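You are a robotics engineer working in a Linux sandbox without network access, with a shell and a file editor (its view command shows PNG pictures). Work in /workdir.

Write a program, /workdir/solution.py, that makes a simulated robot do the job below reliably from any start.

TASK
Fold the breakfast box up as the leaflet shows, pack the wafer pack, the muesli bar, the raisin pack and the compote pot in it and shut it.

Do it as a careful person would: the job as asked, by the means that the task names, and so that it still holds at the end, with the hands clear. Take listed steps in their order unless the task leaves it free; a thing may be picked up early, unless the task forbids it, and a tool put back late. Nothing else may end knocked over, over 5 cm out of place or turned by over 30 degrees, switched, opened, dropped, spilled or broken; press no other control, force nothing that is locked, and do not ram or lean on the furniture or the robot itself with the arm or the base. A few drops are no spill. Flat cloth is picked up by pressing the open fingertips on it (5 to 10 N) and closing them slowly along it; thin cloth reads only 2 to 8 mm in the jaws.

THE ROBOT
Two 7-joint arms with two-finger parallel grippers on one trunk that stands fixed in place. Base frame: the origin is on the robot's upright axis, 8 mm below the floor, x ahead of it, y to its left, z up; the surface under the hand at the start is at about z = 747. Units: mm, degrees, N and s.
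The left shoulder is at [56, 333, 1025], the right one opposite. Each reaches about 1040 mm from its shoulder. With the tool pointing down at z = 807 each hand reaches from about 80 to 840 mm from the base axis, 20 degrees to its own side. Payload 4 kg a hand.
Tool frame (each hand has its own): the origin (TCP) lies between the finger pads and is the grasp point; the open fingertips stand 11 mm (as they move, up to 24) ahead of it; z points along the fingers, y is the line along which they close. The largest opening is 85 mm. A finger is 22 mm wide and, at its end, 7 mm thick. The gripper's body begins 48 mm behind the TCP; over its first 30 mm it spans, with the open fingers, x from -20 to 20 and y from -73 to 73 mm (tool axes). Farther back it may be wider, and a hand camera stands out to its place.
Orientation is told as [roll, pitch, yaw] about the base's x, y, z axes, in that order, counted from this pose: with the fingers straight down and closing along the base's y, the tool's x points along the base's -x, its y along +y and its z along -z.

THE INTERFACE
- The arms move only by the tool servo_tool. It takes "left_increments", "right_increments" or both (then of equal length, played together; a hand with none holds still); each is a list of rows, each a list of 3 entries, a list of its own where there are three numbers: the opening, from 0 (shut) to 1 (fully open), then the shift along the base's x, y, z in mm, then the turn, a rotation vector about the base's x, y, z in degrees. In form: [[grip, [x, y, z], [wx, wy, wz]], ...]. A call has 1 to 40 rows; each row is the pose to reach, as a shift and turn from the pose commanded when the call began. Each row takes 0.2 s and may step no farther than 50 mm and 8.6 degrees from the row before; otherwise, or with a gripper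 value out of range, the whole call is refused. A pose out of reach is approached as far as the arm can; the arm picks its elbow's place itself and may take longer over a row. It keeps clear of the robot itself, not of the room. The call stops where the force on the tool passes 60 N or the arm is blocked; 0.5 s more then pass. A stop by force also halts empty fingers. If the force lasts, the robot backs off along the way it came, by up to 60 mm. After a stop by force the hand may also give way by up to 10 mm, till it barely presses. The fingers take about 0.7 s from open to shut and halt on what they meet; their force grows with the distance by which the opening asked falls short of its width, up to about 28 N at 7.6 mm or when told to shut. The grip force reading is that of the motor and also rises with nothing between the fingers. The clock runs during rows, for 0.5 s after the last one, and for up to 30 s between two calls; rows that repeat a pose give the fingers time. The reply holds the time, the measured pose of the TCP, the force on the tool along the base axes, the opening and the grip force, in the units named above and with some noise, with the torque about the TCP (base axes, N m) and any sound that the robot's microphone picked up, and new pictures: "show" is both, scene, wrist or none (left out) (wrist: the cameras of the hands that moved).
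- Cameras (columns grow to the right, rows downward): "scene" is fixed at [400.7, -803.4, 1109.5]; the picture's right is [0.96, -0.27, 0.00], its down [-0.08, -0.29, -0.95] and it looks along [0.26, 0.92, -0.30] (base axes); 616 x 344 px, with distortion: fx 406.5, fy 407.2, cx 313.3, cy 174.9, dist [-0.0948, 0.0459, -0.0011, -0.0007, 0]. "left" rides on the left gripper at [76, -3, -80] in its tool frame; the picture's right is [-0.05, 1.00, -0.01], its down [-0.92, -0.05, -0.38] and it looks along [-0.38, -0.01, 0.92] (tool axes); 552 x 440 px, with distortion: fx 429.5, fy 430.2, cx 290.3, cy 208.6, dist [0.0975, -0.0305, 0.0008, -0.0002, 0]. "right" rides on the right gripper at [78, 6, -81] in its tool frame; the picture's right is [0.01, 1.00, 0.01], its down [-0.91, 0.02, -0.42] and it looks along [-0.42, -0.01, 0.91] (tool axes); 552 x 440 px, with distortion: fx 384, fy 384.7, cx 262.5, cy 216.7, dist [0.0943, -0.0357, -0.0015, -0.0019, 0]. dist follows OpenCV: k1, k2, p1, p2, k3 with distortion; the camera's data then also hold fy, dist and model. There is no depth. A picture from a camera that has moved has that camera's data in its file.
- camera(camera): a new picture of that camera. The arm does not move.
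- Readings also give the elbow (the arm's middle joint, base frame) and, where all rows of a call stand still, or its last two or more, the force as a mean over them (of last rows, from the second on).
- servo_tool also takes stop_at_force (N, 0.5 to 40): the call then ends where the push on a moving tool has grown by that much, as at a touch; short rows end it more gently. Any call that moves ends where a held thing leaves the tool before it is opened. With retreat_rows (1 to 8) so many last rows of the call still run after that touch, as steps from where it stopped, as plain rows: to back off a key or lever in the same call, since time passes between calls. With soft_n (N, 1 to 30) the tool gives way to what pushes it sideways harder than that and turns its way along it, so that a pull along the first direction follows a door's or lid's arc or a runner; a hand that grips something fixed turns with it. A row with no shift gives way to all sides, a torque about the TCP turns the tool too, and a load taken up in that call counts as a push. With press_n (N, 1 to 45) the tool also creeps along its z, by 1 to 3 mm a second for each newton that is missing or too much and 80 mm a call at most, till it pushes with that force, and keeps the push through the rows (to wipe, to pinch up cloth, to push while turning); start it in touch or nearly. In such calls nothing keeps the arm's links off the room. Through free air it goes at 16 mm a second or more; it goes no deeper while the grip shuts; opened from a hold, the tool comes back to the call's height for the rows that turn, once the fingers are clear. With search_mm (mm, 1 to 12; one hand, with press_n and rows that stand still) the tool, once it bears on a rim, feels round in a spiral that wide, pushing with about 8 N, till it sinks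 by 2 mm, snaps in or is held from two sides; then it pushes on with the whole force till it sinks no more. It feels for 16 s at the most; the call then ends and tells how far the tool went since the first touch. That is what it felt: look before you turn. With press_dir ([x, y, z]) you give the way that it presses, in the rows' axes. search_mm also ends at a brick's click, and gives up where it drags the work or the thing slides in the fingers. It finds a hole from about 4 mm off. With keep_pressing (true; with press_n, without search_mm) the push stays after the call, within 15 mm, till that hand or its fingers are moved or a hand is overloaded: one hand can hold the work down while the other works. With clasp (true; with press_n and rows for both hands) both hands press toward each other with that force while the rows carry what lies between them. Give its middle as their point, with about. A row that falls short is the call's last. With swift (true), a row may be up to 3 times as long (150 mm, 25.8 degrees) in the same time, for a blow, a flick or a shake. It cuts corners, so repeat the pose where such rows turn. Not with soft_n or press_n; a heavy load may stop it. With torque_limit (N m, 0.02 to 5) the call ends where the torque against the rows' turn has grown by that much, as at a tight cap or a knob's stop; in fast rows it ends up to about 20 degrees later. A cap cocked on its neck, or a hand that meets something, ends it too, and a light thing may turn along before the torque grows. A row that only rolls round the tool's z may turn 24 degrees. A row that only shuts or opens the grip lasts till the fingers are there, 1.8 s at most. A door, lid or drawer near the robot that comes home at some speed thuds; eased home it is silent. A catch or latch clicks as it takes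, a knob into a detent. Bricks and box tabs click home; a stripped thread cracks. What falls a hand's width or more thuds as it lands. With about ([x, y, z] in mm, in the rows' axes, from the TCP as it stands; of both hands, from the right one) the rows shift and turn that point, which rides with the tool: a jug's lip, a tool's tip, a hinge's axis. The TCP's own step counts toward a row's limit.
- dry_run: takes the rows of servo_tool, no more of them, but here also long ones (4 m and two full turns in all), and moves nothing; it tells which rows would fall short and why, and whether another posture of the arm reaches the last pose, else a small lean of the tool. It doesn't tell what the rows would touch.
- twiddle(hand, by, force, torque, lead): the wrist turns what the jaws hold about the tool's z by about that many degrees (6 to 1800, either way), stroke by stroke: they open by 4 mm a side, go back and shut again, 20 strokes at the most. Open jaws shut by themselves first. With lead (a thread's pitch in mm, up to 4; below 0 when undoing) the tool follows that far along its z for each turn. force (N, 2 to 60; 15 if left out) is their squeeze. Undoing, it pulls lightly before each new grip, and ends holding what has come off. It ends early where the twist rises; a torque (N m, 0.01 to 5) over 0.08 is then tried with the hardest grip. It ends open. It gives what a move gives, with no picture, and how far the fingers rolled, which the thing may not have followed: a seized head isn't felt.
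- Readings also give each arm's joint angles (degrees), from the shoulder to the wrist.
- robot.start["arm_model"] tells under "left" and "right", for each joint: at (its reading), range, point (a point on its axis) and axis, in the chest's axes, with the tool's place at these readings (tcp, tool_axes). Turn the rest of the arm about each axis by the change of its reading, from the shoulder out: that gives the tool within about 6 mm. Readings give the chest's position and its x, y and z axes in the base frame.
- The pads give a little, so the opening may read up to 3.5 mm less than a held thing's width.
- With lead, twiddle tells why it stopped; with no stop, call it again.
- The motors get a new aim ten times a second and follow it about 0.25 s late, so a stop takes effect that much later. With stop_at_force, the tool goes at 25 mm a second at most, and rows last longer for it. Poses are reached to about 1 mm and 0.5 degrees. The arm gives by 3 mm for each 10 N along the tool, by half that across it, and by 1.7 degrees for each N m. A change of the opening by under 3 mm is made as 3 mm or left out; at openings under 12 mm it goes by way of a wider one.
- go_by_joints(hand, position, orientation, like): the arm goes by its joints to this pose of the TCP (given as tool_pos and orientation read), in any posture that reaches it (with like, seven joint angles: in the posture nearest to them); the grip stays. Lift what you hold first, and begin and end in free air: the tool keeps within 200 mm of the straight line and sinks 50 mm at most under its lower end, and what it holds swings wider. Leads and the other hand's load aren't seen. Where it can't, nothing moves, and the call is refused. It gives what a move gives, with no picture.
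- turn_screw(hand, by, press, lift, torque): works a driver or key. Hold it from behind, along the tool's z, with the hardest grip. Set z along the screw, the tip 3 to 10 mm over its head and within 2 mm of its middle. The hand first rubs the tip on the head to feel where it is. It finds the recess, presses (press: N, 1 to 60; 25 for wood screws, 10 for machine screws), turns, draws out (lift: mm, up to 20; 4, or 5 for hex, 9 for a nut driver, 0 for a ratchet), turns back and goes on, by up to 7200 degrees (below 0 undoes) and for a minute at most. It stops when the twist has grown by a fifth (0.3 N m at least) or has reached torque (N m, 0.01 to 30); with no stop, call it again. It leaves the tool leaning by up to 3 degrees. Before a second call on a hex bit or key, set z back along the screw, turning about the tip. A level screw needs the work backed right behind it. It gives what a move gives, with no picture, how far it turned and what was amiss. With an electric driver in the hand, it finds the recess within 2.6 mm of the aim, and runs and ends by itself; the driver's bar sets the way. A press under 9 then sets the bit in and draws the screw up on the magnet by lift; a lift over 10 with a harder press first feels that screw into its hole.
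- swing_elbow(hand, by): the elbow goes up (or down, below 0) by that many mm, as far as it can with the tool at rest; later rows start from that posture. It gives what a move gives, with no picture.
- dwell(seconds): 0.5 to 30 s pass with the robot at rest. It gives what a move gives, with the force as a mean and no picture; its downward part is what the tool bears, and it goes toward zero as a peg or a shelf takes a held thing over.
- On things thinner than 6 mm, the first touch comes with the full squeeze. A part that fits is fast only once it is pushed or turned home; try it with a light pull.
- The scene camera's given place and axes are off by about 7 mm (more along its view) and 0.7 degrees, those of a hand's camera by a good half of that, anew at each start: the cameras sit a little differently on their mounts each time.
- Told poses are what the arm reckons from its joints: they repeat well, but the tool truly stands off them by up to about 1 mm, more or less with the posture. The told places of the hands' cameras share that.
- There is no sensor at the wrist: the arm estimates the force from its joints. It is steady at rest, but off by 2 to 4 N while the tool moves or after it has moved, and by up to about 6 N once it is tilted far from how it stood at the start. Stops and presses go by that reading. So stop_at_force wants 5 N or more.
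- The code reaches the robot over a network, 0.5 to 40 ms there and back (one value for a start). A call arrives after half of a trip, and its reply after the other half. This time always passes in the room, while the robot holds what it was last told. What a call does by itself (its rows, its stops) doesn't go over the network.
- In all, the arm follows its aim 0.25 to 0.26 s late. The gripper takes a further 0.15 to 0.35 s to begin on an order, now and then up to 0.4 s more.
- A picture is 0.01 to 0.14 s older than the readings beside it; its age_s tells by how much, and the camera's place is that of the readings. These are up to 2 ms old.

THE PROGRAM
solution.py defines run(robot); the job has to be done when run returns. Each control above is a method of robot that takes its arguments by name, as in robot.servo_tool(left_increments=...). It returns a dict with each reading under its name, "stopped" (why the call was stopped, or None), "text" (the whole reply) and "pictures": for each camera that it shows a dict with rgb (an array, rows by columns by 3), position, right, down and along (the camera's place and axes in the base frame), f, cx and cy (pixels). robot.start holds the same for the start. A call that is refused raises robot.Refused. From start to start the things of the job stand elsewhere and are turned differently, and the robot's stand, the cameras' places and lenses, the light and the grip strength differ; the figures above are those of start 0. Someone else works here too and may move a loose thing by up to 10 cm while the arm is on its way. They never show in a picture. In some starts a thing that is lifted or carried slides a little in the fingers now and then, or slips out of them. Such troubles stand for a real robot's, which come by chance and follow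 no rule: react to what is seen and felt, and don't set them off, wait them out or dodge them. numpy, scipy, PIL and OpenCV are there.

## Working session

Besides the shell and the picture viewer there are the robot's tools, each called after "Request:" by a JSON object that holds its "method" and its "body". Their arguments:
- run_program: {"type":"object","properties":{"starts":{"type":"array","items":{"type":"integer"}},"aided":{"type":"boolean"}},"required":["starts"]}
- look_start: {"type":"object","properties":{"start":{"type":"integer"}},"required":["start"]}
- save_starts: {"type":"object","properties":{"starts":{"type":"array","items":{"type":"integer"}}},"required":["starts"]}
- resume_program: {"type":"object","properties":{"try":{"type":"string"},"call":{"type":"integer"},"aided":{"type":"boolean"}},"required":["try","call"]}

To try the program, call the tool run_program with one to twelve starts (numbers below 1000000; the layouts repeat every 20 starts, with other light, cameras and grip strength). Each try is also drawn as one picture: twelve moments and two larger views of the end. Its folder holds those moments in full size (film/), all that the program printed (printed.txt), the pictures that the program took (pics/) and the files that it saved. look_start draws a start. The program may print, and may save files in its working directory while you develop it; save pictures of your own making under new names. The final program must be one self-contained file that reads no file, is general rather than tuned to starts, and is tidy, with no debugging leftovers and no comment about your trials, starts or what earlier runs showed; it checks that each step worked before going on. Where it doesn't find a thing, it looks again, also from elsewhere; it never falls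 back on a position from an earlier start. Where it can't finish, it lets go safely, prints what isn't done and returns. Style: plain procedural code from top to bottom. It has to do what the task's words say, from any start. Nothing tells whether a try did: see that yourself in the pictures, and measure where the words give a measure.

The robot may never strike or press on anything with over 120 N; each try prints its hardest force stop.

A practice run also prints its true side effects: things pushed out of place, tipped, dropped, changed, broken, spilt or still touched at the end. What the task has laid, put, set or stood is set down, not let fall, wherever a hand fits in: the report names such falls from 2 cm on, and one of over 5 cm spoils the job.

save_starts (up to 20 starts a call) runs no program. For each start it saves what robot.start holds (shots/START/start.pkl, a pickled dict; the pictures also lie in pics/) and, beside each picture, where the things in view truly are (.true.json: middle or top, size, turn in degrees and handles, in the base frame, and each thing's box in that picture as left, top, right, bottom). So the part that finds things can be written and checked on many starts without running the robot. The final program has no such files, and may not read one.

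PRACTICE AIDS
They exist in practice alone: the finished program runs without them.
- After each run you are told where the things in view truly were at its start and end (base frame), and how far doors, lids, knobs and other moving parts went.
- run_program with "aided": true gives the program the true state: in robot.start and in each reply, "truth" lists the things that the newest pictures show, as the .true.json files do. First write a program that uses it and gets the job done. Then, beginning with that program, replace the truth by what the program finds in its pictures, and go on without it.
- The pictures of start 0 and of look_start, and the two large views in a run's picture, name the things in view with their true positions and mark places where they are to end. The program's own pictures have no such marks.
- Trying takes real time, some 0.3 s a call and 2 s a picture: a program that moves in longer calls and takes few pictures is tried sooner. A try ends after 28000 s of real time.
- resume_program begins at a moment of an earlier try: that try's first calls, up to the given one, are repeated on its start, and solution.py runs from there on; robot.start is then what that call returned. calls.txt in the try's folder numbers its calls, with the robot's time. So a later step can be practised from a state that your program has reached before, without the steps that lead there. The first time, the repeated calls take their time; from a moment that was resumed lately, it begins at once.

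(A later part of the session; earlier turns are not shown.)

Request:
{"method": "run_program", "body": {"starts": [362,370,371,372,373,374,375,376,377,378,379]}}

```text
start 362: the program ran to its end; ended at 1153 s after 651 calls; force stops 0; side effects: none; picture: runs/092_start362/film.png
truly, at the start (base frame, mm): breakfast box middle [620.0, -56.0, 733.0], turned 1.0 degrees; wafer pack middle [460.0, 357.0, 743.0], turned 81.0 degrees; breakfast box inside top [620.0, -55.0, 735.0], turned 1.0 degrees; muesli bar middle [647.0, 379.0, 742.0], turned -144.0 degrees; raisin pack middle [463.0, -277.0, 741.0], turned 13.0 degrees; compote pot middle [804.0, -280.0, 743.0], turned -136.0 degrees; breakfast box left lid wing middle [502.0, 165.0, 733.0], turned to 0.0 degrees (shut 90.0, open 0.0); breakfast box left front ear middle [500.0, -172.0, 733.0], turned to -0.0 degrees (shut 90.0, open 0.0); breakfast box lid flap middle [613.0, 268.0, 733.0], turned to 0.0 degrees (shut 90.0, open 0.0); breakfast box lid middle [615.0, 165.0, 733.0], turned to 0.0 degrees (shut 90.0, open 0.0); breakfast box inner wall middle [624.0, -229.0, 733.0], turned to -0.0 degrees (shut 90.0, open 0.0); breakfast box wall top middle [624.0, -200.0, 733.0], turned to -0.0 degrees (shut 90.0, open 0.0); breakfast box front wall middle [623.0, -170.0, 733.0], turned to -0.0 degrees (shut 90.0, open 0.0); breakfast box left back ear middle [495.0, 53.0, 733.0], turned to 0.0 degrees (shut 90.0, open 0.0); breakfast box left side middle [497.0, -59.0, 733.0], turned to 0.0 degrees (shut 90.0, open 0.0); breakfast box back wall middle [618.0, 57.0, 733.0], turned to -0.0 degrees (shut 90.0, open 0.0)
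truly, at the end (base frame, mm): breakfast box middle [499.0, -114.0, 733.0], turned -2.0 degrees; short divider middle [649.0, -655.0, 755.0], turned 7.0 degrees; breakfast box wall top middle [497.0, -197.0, 787.0], turned to 88.6 degrees (shut 90.0, open 0.0); breakfast box front wall middle [497.0, -201.0, 760.0], turned to 89.5 degrees (shut 90.0, open 0.0); long divider middle [653.0, -694.0, 755.0], turned 7.0 degrees; breakfast box inner wall middle [497.0, -194.0, 761.0], turned to 90.7 degrees (shut 90.0, open 0.0); breakfast box right front ear middle [564.0, -199.0, 760.0], turned to 89.6 degrees (shut 90.0, open 0.0); short divider middle [658.0, -733.0, 755.0], turned 7.0 degrees; divider holder middle [658.0, -733.0, 740.0], turned -83.0 degrees; long divider middle [662.0, -771.0, 755.0], turned 7.0 degrees
truly, parts that move: breakfast box left lid wing turns from 90 (shut) to 0 (open) degrees: 0 at the start, 0 to 165.8 on the way, 95.8 at the end; breakfast box left front ear turns from 90 (shut) to 0 (open) degrees: -0 at the start, -47.4 to 146.8 on the way, 89.6 at the end; breakfast box lid flap turns from 90 (shut) to 0 (open) degrees: 0 at the start, 0 to 118.5 on the way, 86.9 at the end; breakfast box lid turns from 90 (shut) to 0 (open) degrees: 0 at the start, -1 to 92.9 on the way, 92.9 at the end; breakfast box inner wall turns from 90 (shut) to 0 (open) degrees: -0 at the start, -0 to 109.1 on the way, 90.7 at the end; breakfast box wall top turns from 90 (shut) to 0 (open) degrees: -0 at the start, -0.1 to 108.8 on the way, 88.6 at the end; breakfast box front wall turns from 90 (shut) to 0 (open) degrees: -0 at the start, -0 to 91.4 on the way, 89.5 at the end; breakfast box left back ear turns from 90 (shut) to 0 (open) degrees: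 0 at the start, -47.3 to 158 on the way, 89.5 at the end
The box is folded, packed and shut.

start 370: the program ran to its end; ended at 1096 s after 637 calls; force stops 0; side effects: none; picture: runs/092_start370/film.png
truly, at the start (base frame, mm): breakfast box middle [465.0, -18.0, 748.0], turned 180.0 degrees; wafer pack middle [352.0, 321.0, 757.0], turned 93.0 degrees; breakfast box inside top [465.0, -20.0, 749.0], turned 180.0 degrees; muesli bar middle [638.0, 262.0, 755.0], turned 2.0 degrees; raisin pack middle [282.0, -214.0, 757.0], turned -127.0 degrees; compote pot middle [463.0, -476.0, 758.0], turned -58.0 degrees; breakfast box lid middle [463.0, -239.0, 748.0], turned to 0.0 degrees (shut 90.0, open 0.0); breakfast box lid flap middle [463.0, -343.0, 748.0], turned to 0.0 degrees (shut 90.0, open 0.0); breakfast box left lid wing middle [576.0, -244.0, 748.0], turned to 0.0 degrees (shut 90.0, open 0.0); breakfast box right lid wing middle [351.0, -242.0, 748.0], turned to 0.0 degrees (shut 90.0, open 0.0); breakfast box back wall middle [464.0, -131.0, 748.0], turned to -0.0 degrees (shut 90.0, open 0.0); breakfast box inner wall middle [466.0, 154.0, 748.0], turned to -0.0 degrees (shut 90.0, open 0.0); breakfast box wall top middle [466.0, 125.0, 748.0], turned to -0.0 degrees (shut 90.0, open 0.0); breakfast box front wall middle [466.0, 95.0, 748.0], turned to -0.0 degrees (shut 90.0, open 0.0); breakfast box left back ear middle [587.0, -132.0, 748.0], turned to 0.0 degrees (shut 90.0, open 0.0); breakfast box right front ear middle [343.0, 95.0, 748.0], turned to -0.0 degrees (shut 90.0, open 0.0)
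truly, at the end (base frame, mm): breakfast box middle [421.0, 94.0, 748.0], turned -179.0 degrees; short divider middle [382.0, -751.0, 770.0], turned -5.0 degrees; breakfast box wall top middle [419.0, 178.0, 801.0], turned to 90.0 degrees (shut 90.0, open 0.0); breakfast box front wall middle [419.0, 181.0, 775.0], turned to 89.5 degrees (shut 90.0, open 0.0); breakfast box inner wall middle [420.0, 174.0, 775.0], turned to 89.2 degrees (shut 90.0, open 0.0); breakfast box lid flap middle [420.0, 170.0, 778.0], turned to 87.1 degrees (shut 90.0, open 0.0); long divider middle [392.0, -791.0, 770.0], turned -5.0 degrees
truly, parts that move: breakfast box lid turns from 90 (shut) to 0 (open) degrees: 0 at the start, -1 to 92.6 on the way, 92.6 at the end; breakfast box lid flap turns from 90 (shut) to 0 (open) degrees: 0 at the start, 0 to 112.5 on the way, 87.1 at the end; breakfast box left lid wing turns from 90 (shut) to 0 (open) degrees: 0 at the start, 0 to 168.9 on the way, 97.5 at the end; breakfast box right lid wing turns from 90 (shut) to 0 (open) degrees: 0 at the start, 0 to 164.2 on the way, 94.8 at the end; breakfast box back wall turns from 90 (shut) to 0 (open) degrees: -0 at the start, -2.3 to 90.5 on the way, 87.7 at the end; breakfast box inner wall turns from 90 (shut) to 0 (open) degrees: -0 at the start, -0 to 99.9 on the way, 89.2 at the end; breakfast box wall top turns from 90 (shut) to 0 (open) degrees: -0 at the start, -0.1 to 106.3 on the way, 90 at the end; breakfast box front wall turns from 90 (shut) to 0 (open) degrees: -0 at the start, -0 to 91.2 on the way, 89.5 at the end
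The box is folded, packed and shut.

start 371: the program ran to its end; ended at 939 s after 522 calls; force stops 0; side effects: none; picture: runs/092_start371/film.png
truly, at the start (base frame, mm): breakfast box middle [405.0, -5.0, 742.0], turned 174.0 degrees; wafer pack middle [370.0, 458.0, 752.0], turned -25.0 degrees; breakfast box inside top [405.0, -6.0, 743.0], turned 174.0 degrees; muesli bar middle [555.0, 366.0, 750.0], turned 61.0 degrees; raisin pack middle [431.0, -482.0, 750.0], turned 74.0 degrees; compote pot middle [517.0, -421.0, 753.0], turned 38.0 degrees; breakfast box left lid wing middle [494.0, -239.0, 742.0], turned to 0.0 degrees (shut 90.0, open 0.0); breakfast box left back ear middle [516.0, -129.0, 742.0], turned to 0.0 degrees (shut 90.0, open 0.0); breakfast box lid middle [383.0, -225.0, 742.0], turned to 0.0 degrees (shut 90.0, open 0.0); breakfast box back wall middle [394.0, -117.0, 742.0], turned to -0.0 degrees (shut 90.0, open 0.0); breakfast box inner wall middle [422.0, 167.0, 742.0], turned to -0.0 degrees (shut 90.0, open 0.0); breakfast box wall top middle [419.0, 138.0, 742.0], turned to -0.0 degrees (shut 90.0, open 0.0); breakfast box left front ear middle [539.0, 95.0, 742.0], turned to -0.0 degrees (shut 90.0, open 0.0); breakfast box front wall middle [416.0, 108.0, 742.0], turned to -0.0 degrees (shut 90.0, open 0.0); breakfast box left side middle [527.0, -17.0, 742.0], turned to 0.0 degrees (shut 90.0, open 0.0); breakfast box lid flap middle [372.0, -328.0, 742.0], turned to 0.0 degrees (shut 90.0, open 0.0)
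truly, at the end (base frame, mm): breakfast box middle [431.0, 100.0, 742.0], turned -178.0 degrees; short divider middle [453.0, -658.0, 765.0], turned -1.0 degrees; long divider middle [452.0, -699.0, 765.0], turned -1.0 degrees; short divider middle [452.0, -741.0, 765.0], turned -1.0 degrees; divider holder middle [452.0, -741.0, 749.0], turned -91.0 degrees; breakfast box wall top middle [428.0, 184.0, 795.0], turned to 89.9 degrees (shut 90.0, open 0.0); breakfast box front wall middle [428.0, 187.0, 768.0], turned to 89.5 degrees (shut 90.0, open 0.0); long divider middle [451.0, -782.0, 765.0], turned -1.0 degrees; breakfast box inner wall middle [429.0, 180.0, 769.0], turned to 89.3 degrees (shut 90.0, open 0.0); breakfast box lid flap middle [429.0, 176.0, 772.0], turned to 87.1 degrees (shut 90.0, open 0.0); short divider middle [450.0, -823.0, 765.0], turned -1.0 degrees
truly, parts that move: breakfast box left lid wing turns from 90 (shut) to 0 (open) degrees: 0 at the start, 0 to 169.3 on the way, 97.7 at the end; breakfast box left back ear turns from 90 (shut) to 0 (open) degrees: 0 at the start, -39.3 to 158.8 on the way, 89.5 at the end; breakfast box lid turns from 90 (shut) to 0 (open) degrees: 0 at the start, -1.1 to 92.7 on the way, 92.7 at the end; breakfast box back wall turns from 90 (shut) to 0 (open) degrees: -0 at the start, -2.3 to 90.5 on the way, 87.7 at the end; breakfast box inner wall turns from 90 (shut) to 0 (open) degrees: -0 at the start, -0 to 102.5 on the way, 89.3 at the end; breakfast box wall top turns from 90 (shut) to 0 (open) degrees: -0 at the start, -0.1 to 104.9 on the way, 89.9 at the end; breakfast box left front ear turns from 90 (shut) to 0 (open) degrees: -0 at the start, -39.3 to 144.1 on the way, 89.6 at the end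; breakfast box front wall turns from 90 (shut) to 0 (open) degrees: -0 at the start, -0 to 91 on the way, 89.5 at the end
The box is folded, packed and shut.

start 372: the program ran to its end; ended at 1237 s after 692 calls; force stops 0; side effects: none; picture: runs/092_start372/film.png
truly, at the start (base frame, mm): breakfast box middle [499.0, 10.0, 745.0], turned 148.0 degrees; wafer pack middle [441.0, 233.0, 755.0], turned 24.0 degrees; breakfast box inside top [498.0, 9.0, 746.0], turned 148.0 degrees; muesli bar middle [475.0, -463.0, 752.0], turned -77.0 degrees; raisin pack middle [720.0, 238.0, 754.0], turned 65.0 degrees; compote pot middle [324.0, -443.0, 754.0], turned 43.0 degrees; breakfast box wall top middle [576.0, 131.0, 745.0], turned to -0.0 degrees (shut 90.0, open 0.0); breakfast box front wall middle [560.0, 106.0, 745.0], turned to -0.0 degrees (shut 90.0, open 0.0); breakfast box left lid wing middle [474.0, -240.0, 745.0], turned to 0.0 degrees (shut 90.0, open 0.0); breakfast box right front ear middle [455.0, 171.0, 745.0], turned to -0.0 degrees (shut 90.0, open 0.0); breakfast box inner wall middle [591.0, 156.0, 745.0], turned to -0.0 degrees (shut 90.0, open 0.0); breakfast box left back ear middle [543.0, -151.0, 745.0], turned to 0.0 degrees (shut 90.0, open 0.0); breakfast box lid middle [381.0, -177.0, 745.0], turned to 0.0 degrees (shut 90.0, open 0.0); breakfast box right side middle [395.0, 76.0, 745.0], turned to 0.0 degrees (shut 90.0, open 0.0); breakfast box lid flap middle [326.0, -264.0, 745.0], turned to 0.0 degrees (shut 90.0, open 0.0); breakfast box back wall middle [439.0, -85.0, 745.0], turned to -0.0 degrees (shut 90.0, open 0.0)
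truly, at the end (base frame, mm): breakfast box middle [438.0, 101.0, 745.0], turned -178.0 degrees; breakfast box wall top middle [435.0, 184.0, 798.0], turned to 86.8 degrees (shut 90.0, open 0.0); breakfast box front wall middle [435.0, 187.0, 771.0], turned to 89.5 degrees (shut 90.0, open 0.0); breakfast box left front ear middle [503.0, 186.0, 771.0], turned to 89.6 degrees (shut 90.0, open 0.0); breakfast box inner wall middle [435.0, 180.0, 772.0], turned to 92.4 degrees (shut 90.0, open 0.0); breakfast box lid flap middle [436.0, 176.0, 774.0], turned to 86.8 degrees (shut 90.0, open 0.0); short divider middle [393.0, -806.0, 765.0], turned -6.0 degrees; breakfast box leaflet middle [785.0, -264.0, 876.0], turned -88.0 degrees
truly, parts that move: breakfast box wall top turns from 90 (shut) to 0 (open) degrees: -0 at the start, -0.1 to 103.8 on the way, 86.8 at the end; breakfast box front wall turns from 90 (shut) to 0 (open) degrees: -0 at the start, -0 to 90.7 on the way, 89.5 at the end; breakfast box left lid wing turns from 90 (shut) to 0 (open) degrees: 0 at the start, 0 to 169.4 on the way, 98.2 at the end; breakfast box right front ear turns from 90 (shut) to 0 (open) degrees: -0 at the start, -43.8 to 147.7 on the way, 89.6 at the end; breakfast box inner wall turns from 90 (shut) to 0 (open) degrees: -0 at the start, -0 to 109.3 on the way, 92.4 at the end; breakfast box left back ear turns from 90 (shut) to 0 (open) degrees: 0 at the start, -32.6 to 160.7 on the way, 90 at the end; breakfast box lid turns from 90 (shut) to 0 (open) degrees: 0 at the start, -1 to 92.9 on the way, 92.9 at the end; breakfast box right side turns from 90 (shut) to 0 (open) degrees: 0 at the start, 0 to 150.8 on the way, 90.2 at the end
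The box is folded, packed and shut.

start 373: the program ran to its end; ended at 1086 s after 622 calls; force stops 0; side effects: none; picture: runs/092_start373/film.png
truly, at the start (base frame, mm): breakfast box middle [585.0, -26.0, 750.0], turned -151.0 degrees; wafer pack middle [500.0, 309.0, 760.0], turned 135.0 degrees; breakfast box inside top [585.0, -27.0, 751.0], turned -151.0 degrees; muesli bar middle [699.0, 399.0, 757.0], turned -58.0 degrees; raisin pack middle [934.0, -457.0, 759.0], turned -133.0 degrees; compote pot middle [528.0, -306.0, 761.0], turned -145.0 degrees; breakfast box inner wall middle [502.0, 126.0, 750.0], turned to -0.0 degrees (shut 90.0, open 0.0); breakfast box wall top middle [516.0, 100.0, 750.0], turned to -0.0 degrees (shut 90.0, open 0.0); breakfast box front wall middle [531.0, 74.0, 750.0], turned to -0.0 degrees (shut 90.0, open 0.0); breakfast box left front ear middle [639.0, 132.0, 750.0], turned to -0.0 degrees (shut 90.0, open 0.0); breakfast box right front ear middle [423.0, 15.0, 750.0], turned to -0.0 degrees (shut 90.0, open 0.0); breakfast box right back ear middle [530.0, -183.0, 750.0], turned to 0.0 degrees (shut 90.0, open 0.0); breakfast box right side middle [476.0, -84.0, 750.0], turned to 0.0 degrees (shut 90.0, open 0.0); breakfast box left side middle [693.0, 33.0, 750.0], turned to 0.0 degrees (shut 90.0, open 0.0); breakfast box right lid wing middle [593.0, -277.0, 750.0], turned to 0.0 degrees (shut 90.0, open 0.0); breakfast box back wall middle [639.0, -125.0, 750.0], turned to -0.0 degrees (shut 90.0, open 0.0)
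truly, at the end (base frame, mm): breakfast box middle [535.0, 99.0, 750.0], turned -176.0 degrees; breakfast box wall top middle [530.0, 183.0, 803.0], turned to 86.5 degrees (shut 90.0, open 0.0); breakfast box front wall middle [530.0, 186.0, 776.0], turned to 89.5 degrees (shut 90.0, open 0.0); breakfast box inner wall middle [530.0, 179.0, 777.0], turned to 92.8 degrees (shut 90.0, open 0.0); breakfast box lid flap middle [531.0, 175.0, 778.0], turned to 87.0 degrees (shut 90.0, open 0.0); short divider middle [703.0, -699.0, 772.0], turned 6.0 degrees; breakfast box left front ear middle [597.0, 187.0, 777.0], turned to 89.6 degrees (shut 90.0, open 0.0); long divider middle [707.0, -738.0, 772.0], turned 6.0 degrees
truly, parts that move: breakfast box inner wall turns from 90 (shut) to 0 (open) degrees: -0 at the start, -0 to 109 on the way, 92.8 at the end; breakfast box wall top turns from 90 (shut) to 0 (open) degrees: -0 at the start, -0.1 to 102.2 on the way, 86.5 at the end; breakfast box front wall turns from 90 (shut) to 0 (open) degrees: -0 at the start, -0 to 90.6 on the way, 89.5 at the end; breakfast box left front ear turns from 90 (shut) to 0 (open) degrees: -0 at the start, -28.5 to 144.6 on the way, 89.6 at the end; breakfast box right front ear turns from 90 (shut) to 0 (open) degrees: -0 at the start, -38.1 to 147.6 on the way, 89.6 at the end; breakfast box right back ear turns from 90 (shut) to 0 (open) degrees: 0 at the start, -38 to 157.1 on the way, 89.5 at the end; breakfast box right side turns from 90 (shut) to 0 (open) degrees: 0 at the start, 0 to 149.3 on the way, 89.4 at the end; breakfast box left side turns from 90 (shut) to 0 (open) degrees: 0 at the start, 0 to 147.1 on the way, 89.4 at the end
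The box is folded, packed and shut.

start 374: the program ran to its end; ended at 1041 s after 578 calls; force stops 0; side effects: none; picture: runs/092_start374/film.png
truly, at the start (base frame, mm): breakfast box middle [625.0, 19.0, 741.0], turned 6.0 degrees; wafer pack middle [509.0, 422.0, 750.0], turned -103.0 degrees; breakfast box inside top [625.0, 21.0, 742.0], turned 6.0 degrees; muesli bar middle [788.0, 447.0, 749.0], turned -15.0 degrees; raisin pack middle [680.0, -413.0, 750.0], turned -67.0 degrees; compote pot middle [437.0, -31.0, 751.0], turned 27.0 degrees; breakfast box left lid wing middle [489.0, 231.0, 741.0], turned to 0.0 degrees (shut 90.0, open 0.0); breakfast box lid middle [602.0, 239.0, 741.0], turned to 0.0 degrees (shut 90.0, open 0.0); breakfast box left back ear middle [491.0, 118.0, 741.0], turned to 0.0 degrees (shut 90.0, open 0.0); breakfast box lid flap middle [591.0, 342.0, 741.0], turned to 0.0 degrees (shut 90.0, open 0.0); breakfast box left front ear middle [515.0, -105.0, 741.0], turned to -0.0 degrees (shut 90.0, open 0.0); breakfast box back wall middle [613.0, 132.0, 741.0], turned to -0.0 degrees (shut 90.0, open 0.0); breakfast box left side middle [503.0, 6.0, 741.0], turned to 0.0 degrees (shut 90.0, open 0.0); breakfast box right lid wing middle [713.0, 255.0, 741.0], turned to 0.0 degrees (shut 90.0, open 0.0); breakfast box front wall middle [637.0, -93.0, 741.0], turned to -0.0 degrees (shut 90.0, open 0.0); breakfast box wall top middle [640.0, -123.0, 741.0], turned to -0.0 degrees (shut 90.0, open 0.0)
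truly, at the end (base frame, mm): breakfast box middle [491.0, -105.0, 741.0], turned -2.0 degrees; short divider middle [602.0, -618.0, 762.0], turned 0.0 degrees; long divider middle [602.0, -655.0, 762.0], turned 0.0 degrees; short divider middle [603.0, -693.0, 762.0], turned 0.0 degrees; divider holder middle [603.0, -693.0, 747.0], turned -90.0 degrees; breakfast box wall top middle [488.0, -188.0, 794.0], turned to 86.6 degrees (shut 90.0, open 0.0); long divider middle [603.0, -730.0, 762.0], turned 0.0 degrees; breakfast box front wall middle [488.0, -191.0, 767.0], turned to 89.5 degrees (shut 90.0, open 0.0); breakfast box inner wall middle [488.0, -184.0, 768.0], turned to 92.6 degrees (shut 90.0, open 0.0); short divider middle [603.0, -768.0, 762.0], turned 0.0 degrees
truly, parts that move: breakfast box left lid wing turns from 90 (shut) to 0 (open) degrees: 0 at the start, 0 to 163.9 on the way, 94.7 at the end; breakfast box lid turns from 90 (shut) to 0 (open) degrees: 0 at the start, -1 to 92.9 on the way, 92.9 at the end; breakfast box left back ear turns from 90 (shut) to 0 (open) degrees: 0 at the start, -41.1 to 158.4 on the way, 89.9 at the end; breakfast box lid flap turns from 90 (shut) to 0 (open) degrees: 0 at the start, -0.2 to 116.9 on the way, 86.9 at the end; breakfast box left front ear turns from 90 (shut) to 0 (open) degrees: -0 at the start, -41.1 to 144.2 on the way, 89.6 at the end; breakfast box back wall turns from 90 (shut) to 0 (open) degrees: -0 at the start, -2.3 to 90.5 on the way, 87.7 at the end; breakfast box left side turns from 90 (shut) to 0 (open) degrees: 0 at the start, 0 to 150.1 on the way, 89.9 at the end; breakfast box right lid wing turns from 90 (shut) to 0 (open) degrees: 0 at the start, 0 to 168.6 on the way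, 97.3 at the end
The box is folded, packed and shut.

start 375: the program ran to its end; ended at 988 s after 558 calls; force stops 0; side effects: none; picture: runs/092_start375/film.png
truly, at the start (base frame, mm): breakfast box middle [673.0, 116.0, 732.0], turned 130.0 degrees; wafer pack middle [554.0, 357.0, 742.0], turned 101.0 degrees; breakfast box inside top [672.0, 115.0, 734.0], turned 130.0 degrees; muesli bar middle [666.0, 335.0, 741.0], turned -139.0 degrees; raisin pack middle [744.0, -443.0, 741.0], turned 76.0 degrees; compote pot middle [489.0, -300.0, 744.0], turned -87.0 degrees; breakfast box right back ear middle [508.0, 139.0, 732.0], turned to 0.0 degrees (shut 90.0, open 0.0); breakfast box right side middle [594.0, 211.0, 732.0], turned to 0.0 degrees (shut 90.0, open 0.0); breakfast box left lid wing middle [572.0, -114.0, 732.0], turned to 0.0 degrees (shut 90.0, open 0.0); breakfast box lid flap middle [423.0, -91.0, 732.0], turned to 0.0 degrees (shut 90.0, open 0.0); breakfast box lid middle [503.0, -25.0, 732.0], turned to 0.0 degrees (shut 90.0, open 0.0); breakfast box right lid wing middle [428.0, 59.0, 732.0], turned to 0.0 degrees (shut 90.0, open 0.0); breakfast box right front ear middle [681.0, 282.0, 732.0], turned to -0.0 degrees (shut 90.0, open 0.0); breakfast box left back ear middle [665.0, -51.0, 732.0], turned to 0.0 degrees (shut 90.0, open 0.0); breakfast box back wall middle [586.0, 44.0, 732.0], turned to -0.0 degrees (shut 90.0, open 0.0); breakfast box front wall middle [760.0, 188.0, 732.0], turned to -0.0 degrees (shut 90.0, open 0.0)
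truly, at the end (base frame, mm): breakfast box middle [541.0, 99.0, 732.0], turned -180.0 degrees; short divider middle [553.0, -679.0, 757.0], turned -7.0 degrees; long divider middle [548.0, -721.0, 757.0], turned -7.0 degrees; breakfast box wall top middle [540.0, 183.0, 786.0], turned to 84.8 degrees (shut 90.0, open 0.0); short divider middle [543.0, -763.0, 757.0], turned -7.0 degrees; divider holder middle [543.0, -763.0, 739.0], turned -97.0 degrees; breakfast box front wall middle [540.0, 186.0, 759.0], turned to 89.5 degrees (shut 90.0, open 0.0); breakfast box inner wall middle [541.0, 179.0, 760.0], turned to 94.4 degrees (shut 90.0, open 0.0); breakfast box lid flap middle [541.0, 175.0, 761.0], turned to 87.3 degrees (shut 90.0, open 0.0); long divider middle [538.0, -806.0, 757.0], turned -7.0 degrees; breakfast box left front ear middle [608.0, 183.0, 759.0], turned to 89.6 degrees (shut 90.0, open 0.0)
truly, parts that move: breakfast box right back ear turns from 90 (shut) to 0 (open) degrees: 0 at the start, -30.1 to 158.5 on the way, 89.8 at the end; breakfast box right side turns from 90 (shut) to 0 (open) degrees: 0 at the start, 0 to 147.5 on the way, 89.4 at the end; breakfast box left lid wing turns from 90 (shut) to 0 (open) degrees: 0 at the start, 0 to 171 on the way, 98.3 at the end; breakfast box lid flap turns from 90 (shut) to 0 (open) degrees: 0 at the start, -0.1 to 120.8 on the way, 87.3 at the end; breakfast box lid turns from 90 (shut) to 0 (open) degrees: 0 at the start, -1 to 92.6 on the way, 92.6 at the end; breakfast box right lid wing turns from 90 (shut) to 0 (open) degrees: 0 at the start, 0 to 163.9 on the way, 94.8 at the end; breakfast box right front ear turns from 90 (shut) to 0 (open) degrees: -0 at the start, -30.1 to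 145.5 on the way, 89.6 at the end; breakfast box left back ear turns from 90 (shut) to 0 (open) degrees: 0 at the start, -27.9 to 158.5 on the way, 89.5 at the end
The box is folded, packed and shut.

start 376: the program ran to its end; ended at 1222 s after 712 calls; force stops 0; side effects: none; picture: runs/092_start376/film.png
truly, at the start (base frame, mm): breakfast box middle [491.0, -156.0, 737.0], turned 28.0 degrees; wafer pack middle [521.0, 221.0, 747.0], turned 79.0 degrees; breakfast box inside top [490.0, -155.0, 739.0], turned 28.0 degrees; muesli bar middle [444.0, 237.0, 745.0], turned 83.0 degrees; raisin pack middle [497.0, -434.0, 746.0], turned -145.0 degrees; compote pot middle [344.0, -370.0, 748.0], turned 0.0 degrees; breakfast box inner wall middle [571.0, -309.0, 737.0], turned to -0.0 degrees (shut 90.0, open 0.0); breakfast box wall top middle [557.0, -283.0, 737.0], turned to -0.0 degrees (shut 90.0, open 0.0); breakfast box front wall middle [543.0, -257.0, 737.0], turned to -0.0 degrees (shut 90.0, open 0.0); breakfast box left front ear middle [434.0, -313.0, 737.0], turned to -0.0 degrees (shut 90.0, open 0.0); breakfast box right lid wing middle [487.0, 95.0, 737.0], turned to 0.0 degrees (shut 90.0, open 0.0); breakfast box lid middle [388.0, 40.0, 737.0], turned to -0.0 degrees (shut 90.0, open 0.0); breakfast box right back ear middle [548.0, 0.0, 737.0], turned to 0.0 degrees (shut 90.0, open 0.0); breakfast box back wall middle [438.0, -56.0, 737.0], turned to -0.0 degrees (shut 90.0, open 0.0); breakfast box lid flap middle [341.0, 132.0, 737.0], turned to 0.0 degrees (shut 90.0, open 0.0); breakfast box right front ear middle [652.0, -199.0, 737.0], turned to -0.0 degrees (shut 90.0, open 0.0)
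truly, at the end (base frame, mm): breakfast box middle [458.0, -104.0, 737.0], turned 1.0 degrees; short divider middle [539.0, -639.0, 761.0], turned -3.0 degrees; long divider middle [536.0, -680.0, 761.0], turned -3.0 degrees; short divider middle [534.0, -722.0, 761.0], turned -3.0 degrees; divider holder middle [534.0, -722.0, 744.0], turned -93.0 degrees; breakfast box wall top middle [460.0, -187.0, 790.0], turned to 90.8 degrees (shut 90.0, open 0.0); long divider middle [532.0, -764.0, 761.0], turned -3.0 degrees; breakfast box front wall middle [460.0, -191.0, 764.0], turned to 89.5 degrees (shut 90.0, open 0.0); breakfast box inner wall middle [460.0, -184.0, 764.0], turned to 88.4 degrees (shut 90.0, open 0.0); breakfast box lid flap middle [460.0, -180.0, 766.0], turned to 87.9 degrees (shut 90.0, open 0.0); breakfast box right front ear middle [528.0, -186.0, 764.0], turned to 89.6 degrees (shut 90.0, open 0.0); short divider middle [530.0, -806.0, 761.0], turned -3.0 degrees
truly, parts that move: breakfast box inner wall turns from 90 (shut) to 0 (open) degrees: -0 at the start, -0 to 107.8 on the way, 88.4 at the end; breakfast box wall top turns from 90 (shut) to 0 (open) degrees: -0 at the start, -0.1 to 107.2 on the way, 90.8 at the end; breakfast box front wall turns from 90 (shut) to 0 (open) degrees: -0 at the start, -0 to 91.3 on the way, 89.5 at the end; breakfast box left front ear turns from 90 (shut) to 0 (open) degrees: -0 at the start, -41.6 to 147.4 on the way, 89.6 at the end; breakfast box right lid wing turns from 90 (shut) to 0 (open) degrees: 0 at the start, 0 to 167.7 on the way, 97.1 at the end; breakfast box lid turns from 90 (shut) to 0 (open) degrees: -0 at the start, -1 to 92 on the way, 92 at the end; breakfast box right back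 ear turns from 90 (shut) to 0 (open) degrees: 0 at the start, -27.9 to 159.8 on the way, 89.5 at the end; breakfast box back wall turns from 90 (shut) to 0 (open) degrees: -0 at the start, -2.2 to 90.5 on the way, 88.5 at the end
The box is folded, packed and shut.

start 377: the program ran to its end; ended at 1026 s after 588 calls; force stops 0; side effects: none; picture: runs/092_start377/film.png
truly, at the start (base frame, mm): breakfast box middle [605.0, -75.0, 746.0], turned 171.0 degrees; wafer pack middle [728.0, 220.0, 756.0], turned 166.0 degrees; breakfast box inside top [604.0, -77.0, 748.0], turned 171.0 degrees; muesli bar middle [592.0, 304.0, 754.0], turned 50.0 degrees; raisin pack middle [509.0, -491.0, 754.0], turned 155.0 degrees; compote pot middle [685.0, -435.0, 757.0], turned 136.0 degrees; breakfast box right front ear middle [501.0, 55.0, 746.0], turned to -0.0 degrees (shut 90.0, open 0.0); breakfast box inner wall middle [632.0, 95.0, 746.0], turned to -0.0 degrees (shut 90.0, open 0.0); breakfast box right lid wing middle [458.0, -279.0, 746.0], turned to 0.0 degrees (shut 90.0, open 0.0); breakfast box wall top middle [628.0, 66.0, 746.0], turned to -0.0 degrees (shut 90.0, open 0.0); breakfast box front wall middle [623.0, 37.0, 746.0], turned to -0.0 degrees (shut 90.0, open 0.0); breakfast box lid middle [569.0, -294.0, 746.0], turned to 0.0 degrees (shut 90.0, open 0.0); breakfast box right back ear middle [465.0, -167.0, 746.0], turned to 0.0 degrees (shut 90.0, open 0.0); breakfast box lid flap middle [553.0, -396.0, 746.0], turned to 0.0 degrees (shut 90.0, open 0.0); breakfast box back wall middle [587.0, -187.0, 746.0], turned to -0.0 degrees (shut 90.0, open 0.0); breakfast box right side middle [483.0, -56.0, 746.0],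 turned to 0.0 degrees (shut 90.0, open 0.0)
truly, at the end (base frame, mm): breakfast box middle [537.0, 101.0, 746.0], turned -178.0 degrees; breakfast box wall top middle [534.0, 185.0, 800.0], turned to 85.5 degrees (shut 90.0, open 0.0); breakfast box front wall middle [534.0, 188.0, 773.0], turned to 89.5 degrees (shut 90.0, open 0.0); breakfast box inner wall middle [534.0, 181.0, 774.0], turned to 93.7 degrees (shut 90.0, open 0.0); breakfast box lid flap middle [535.0, 177.0, 775.0], turned to 86.8 degrees (shut 90.0, open 0.0)
truly, parts that move: breakfast box right front ear turns from 90 (shut) to 0 (open) degrees: -0 at the start, -30.1 to 146.8 on the way, 89.6 at the end; breakfast box inner wall turns from 90 (shut) to 0 (open) degrees: -0 at the start, -0 to 108.8 on the way, 93.7 at the end; breakfast box right lid wing turns from 90 (shut) to 0 (open) degrees: 0 at the start, 0 to 164.6 on the way, 94.9 at the end; breakfast box wall top turns from 90 (shut) to 0 (open) degrees: -0 at the start, -0.1 to 100.5 on the way, 85.5 at the end; breakfast box front wall turns from 90 (shut) to 0 (open) degrees: -0 at the start, -0 to 90.8 on the way, 89.5 at the end; breakfast box lid turns from 90 (shut) to 0 (open) degrees: 0 at the start, -1 to 93 on the way, 93 at the end; breakfast box right back ear turns from 90 (shut) to 0 (open) degrees: 0 at the start, -30.1 to 158 on the way, 89.5 at the end; breakfast box lid flap turns from 90 (shut) to 0 (open) degrees: 0 at the start, 0 to 113.5 on the way, 86.8 at the end
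The box is folded, packed and shut.

start 378: the program ran to its end; ended at 1134 s after 656 calls; force stops 0; side effects: none; picture: runs/092_start378/film.png
truly, at the start (base frame, mm): breakfast box middle [518.0, 2.0, 737.0], turned -156.0 degrees; wafer pack middle [515.0, 346.0, 747.0], turned 79.0 degrees; breakfast box inside top [519.0, 0.0, 739.0], turned -156.0 degrees; muesli bar middle [676.0, 288.0, 745.0], turned 130.0 degrees; raisin pack middle [570.0, -390.0, 746.0], turned -51.0 degrees; compote pot middle [491.0, -400.0, 748.0], turned -36.0 degrees; breakfast box right lid wing middle [508.0, -249.0, 737.0], turned to 0.0 degrees (shut 90.0, open 0.0); breakfast box right back ear middle [453.0, -152.0, 737.0], turned to 0.0 degrees (shut 90.0, open 0.0); breakfast box lid middle [610.0, -200.0, 737.0], turned to 0.0 degrees (shut 90.0, open 0.0); breakfast box back wall middle [565.0, -101.0, 737.0], turned to -0.0 degrees (shut 90.0, open 0.0); breakfast box lid flap middle [652.0, -294.0, 737.0], turned to 0.0 degrees (shut 90.0, open 0.0); breakfast box inner wall middle [447.0, 159.0, 737.0], turned to -0.0 degrees (shut 90.0, open 0.0); breakfast box wall top middle [459.0, 132.0, 737.0], turned to -0.0 degrees (shut 90.0, open 0.0); breakfast box right side middle [406.0, -49.0, 737.0], turned to 0.0 degrees (shut 90.0, open 0.0); breakfast box front wall middle [471.0, 105.0, 737.0], turned to -0.0 degrees (shut 90.0, open 0.0); breakfast box right front ear middle [360.0, 53.0, 737.0], turned to -0.0 degrees (shut 90.0, open 0.0)
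truly, at the end (base frame, mm): breakfast box middle [466.0, 95.0, 737.0], turned -177.0 degrees; short divider middle [579.0, -659.0, 762.0], turned 1.0 degrees; long divider middle [580.0, -701.0, 762.0], turned 1.0 degrees; breakfast box wall top middle [461.0, 179.0, 791.0], turned to 86.7 degrees (shut 90.0, open 0.0); divider holder middle [581.0, -744.0, 745.0], turned -89.0 degrees; breakfast box front wall middle [460.0, 182.0, 764.0], turned to 89.5 degrees (shut 90.0, open 0.0); breakfast box inner wall middle [461.0, 175.0, 765.0], turned to 92.5 degrees (shut 90.0, open 0.0); breakfast box lid flap middle [461.0, 170.0, 767.0], turned to 87.0 degrees (shut 90.0, open 0.0)
truly, parts that move: breakfast box right lid wing turns from 90 (shut) to 0 (open) degrees: 0 at the start, 0 to 164.2 on the way, 94.8 at the end; breakfast box right back ear turns from 90 (shut) to 0 (open) degrees: 0 at the start, -37.1 to 158.2 on the way, 89.5 at the end; breakfast box lid turns from 90 (shut) to 0 (open) degrees: 0 at the start, -1.1 to 92.7 on the way, 92.7 at the end; breakfast box back wall turns from 90 (shut) to 0 (open) degrees: -0 at the start, -2.3 to 90.5 on the way, 87.7 at the end; breakfast box lid flap turns from 90 (shut) to 0 (open) degrees: 0 at the start, 0 to 112.7 on the way, 87 at the end; breakfast box inner wall turns from 90 (shut) to 0 (open) degrees: -0 at the start, -0 to 109.3 on the way, 92.5 at the end; breakfast box wall top turns from 90 (shut) to 0 (open) degrees: -0 at the start, -0.1 to 102.2 on the way, 86.7 at the end; breakfast box right side turns from 90 (shut) to 0 (open) degrees: 0 at the start, 0 to 149.1 on the way, 89.6 at the end
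The box is folded, packed and shut.

start 379: the program ran to its end; ended at 1067 s after 626 calls; force stops 0; side effects: none; picture: runs/092_start379/film.png
truly, at the start (base frame, mm): breakfast box middle [547.0, 88.0, 739.0], turned 154.0 degrees; wafer pack middle [617.0, 370.0, 749.0], turned -118.0 degrees; breakfast box inside top [546.0, 86.0, 741.0], turned 154.0 degrees; muesli bar middle [519.0, 426.0, 747.0], turned -151.0 degrees; raisin pack middle [514.0, -483.0, 749.0], turned 138.0 degrees; compote pot middle [653.0, -235.0, 750.0], turned 94.0 degrees; breakfast box lid middle [451.0, -111.0, 739.0], turned to 0.0 degrees (shut 90.0, open 0.0); breakfast box right side middle [436.0, 141.0, 739.0], turned to 0.0 degrees (shut 90.0, open 0.0); breakfast box back wall middle [498.0, -14.0, 739.0], turned to -0.0 degrees (shut 90.0, open 0.0); breakfast box right lid wing middle [348.0, -66.0, 739.0], turned to 0.0 degrees (shut 90.0, open 0.0); breakfast box lid flap middle [406.0, -205.0, 739.0], turned to 0.0 degrees (shut 90.0, open 0.0); breakfast box left lid wing middle [551.0, -163.0, 739.0], turned to 0.0 degrees (shut 90.0, open 0.0); breakfast box right front ear middle [485.0, 243.0, 739.0], turned to -0.0 degrees (shut 90.0, open 0.0); breakfast box right back ear middle [387.0, 40.0, 739.0], turned to 0.0 degrees (shut 90.0, open 0.0); breakfast box left back ear middle [609.0, -67.0, 739.0], turned to 0.0 degrees (shut 90.0, open 0.0); breakfast box front wall middle [596.0, 190.0, 739.0], turned to -0.0 degrees (shut 90.0, open 0.0)
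truly, at the end (base frame, mm): breakfast box middle [469.0, 103.0, 739.0], turned -178.0 degrees; short divider middle [517.0, -670.0, 761.0], turned 1.0 degrees; long divider middle [517.0, -710.0, 761.0], turned 1.0 degrees; breakfast box wall top middle [466.0, 187.0, 793.0], turned to 85.2 degrees (shut 90.0, open 0.0); short divider middle [518.0, -749.0, 761.0], turned 1.0 degrees; divider holder middle [518.0, -749.0, 746.0], turned -89.0 degrees; breakfast box front wall middle [466.0, 190.0, 766.0], turned to 89.5 degrees (shut 90.0, open 0.0); breakfast box inner wall middle [466.0, 183.0, 767.0], turned to 94.0 degrees (shut 90.0, open 0.0); breakfast box left front ear middle [533.0, 189.0, 766.0], turned to 89.6 degrees (shut 90.0, open 0.0); breakfast box lid flap middle [466.0, 178.0, 768.0], turned to 86.8 degrees (shut 90.0, open 0.0); long divider middle [518.0, -788.0, 761.0], turned 1.0 degrees; short divider middle [518.0, -827.0, 761.0], turned 1.0 degrees
truly, parts that move: breakfast box lid turns from 90 (shut) to 0 (open) degrees: 0 at the start, -1 to 93 on the way, 93 at the end; breakfast box right side turns from 90 (shut) to 0 (open) degrees: 0 at the start, 0 to 148.1 on the way, 89.5 at the end; breakfast box back wall turns from 90 (shut) to 0 (open) degrees: -0 at the start, -2.2 to 90.5 on the way, 87.7 at the end; breakfast box right lid wing turns from 90 (shut) to 0 (open) degrees: 0 at the start, 0 to 164.4 on the way, 95 at the end; breakfast box lid flap turns from 90 (shut) to 0 (open) degrees: 0 at the start, 0 to 112 on the way, 86.8 at the end; breakfast box left lid wing turns from 90 (shut) to 0 (open) degrees: 0 at the start, 0 to 169.5 on the way, 98 at the end; breakfast box right front ear turns from 90 (shut)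 to 0 (open) degrees: -0 at the start, -33 to 146.5 on the way, 89.6 at the end; breakfast box right back ear turns from 90 (shut) to 0 (open) degrees: 0 at the start, -33 to 157.1 on the way, 89.5 at the end
The box is folded, packed and shut.
```

```bash
cd /workdir && cat C; ./C 092; ls tmp | grep -i leaf; ls pics | head
```

```text
#!/usr/bin/env python3
# C run : packed + shut views of each try
import sys,glob,cv2,numpy as np,os
T=[]
for d in sorted(glob.glob(f'/workdir/runs/{sys.argv[1]}_*')):
    P=sorted(glob.glob(d+'/pics/*.png'),key=lambda s:int(os.path.basename(s).split('_')[0]))
    for p in P[-3:-1]:
        im=cv2.resize(cv2.imread(p)[40:400,70:480],(250,220),interpolation=cv2.INTER_AREA); cv2.putText(im,d[-3:],(3,15),0,.55,(0,255,255),2); T.append(im)
    print(d[-3:],len(P),'pics')
while len(T)%4: T.append(T[0]*0)
cv2.imwrite('/workdir/tmp/a.png',np.vstack([np.hstack(T[i:i+4]) for i in range(0,len(T),4)]))
362 75 pics
370 75 pics
371 70 pics
372 79 pics
373 74 pics
374 72 pics
375 72 pics
376 79 pics
377 71 pics
378 78 pics
379 71 pics
```

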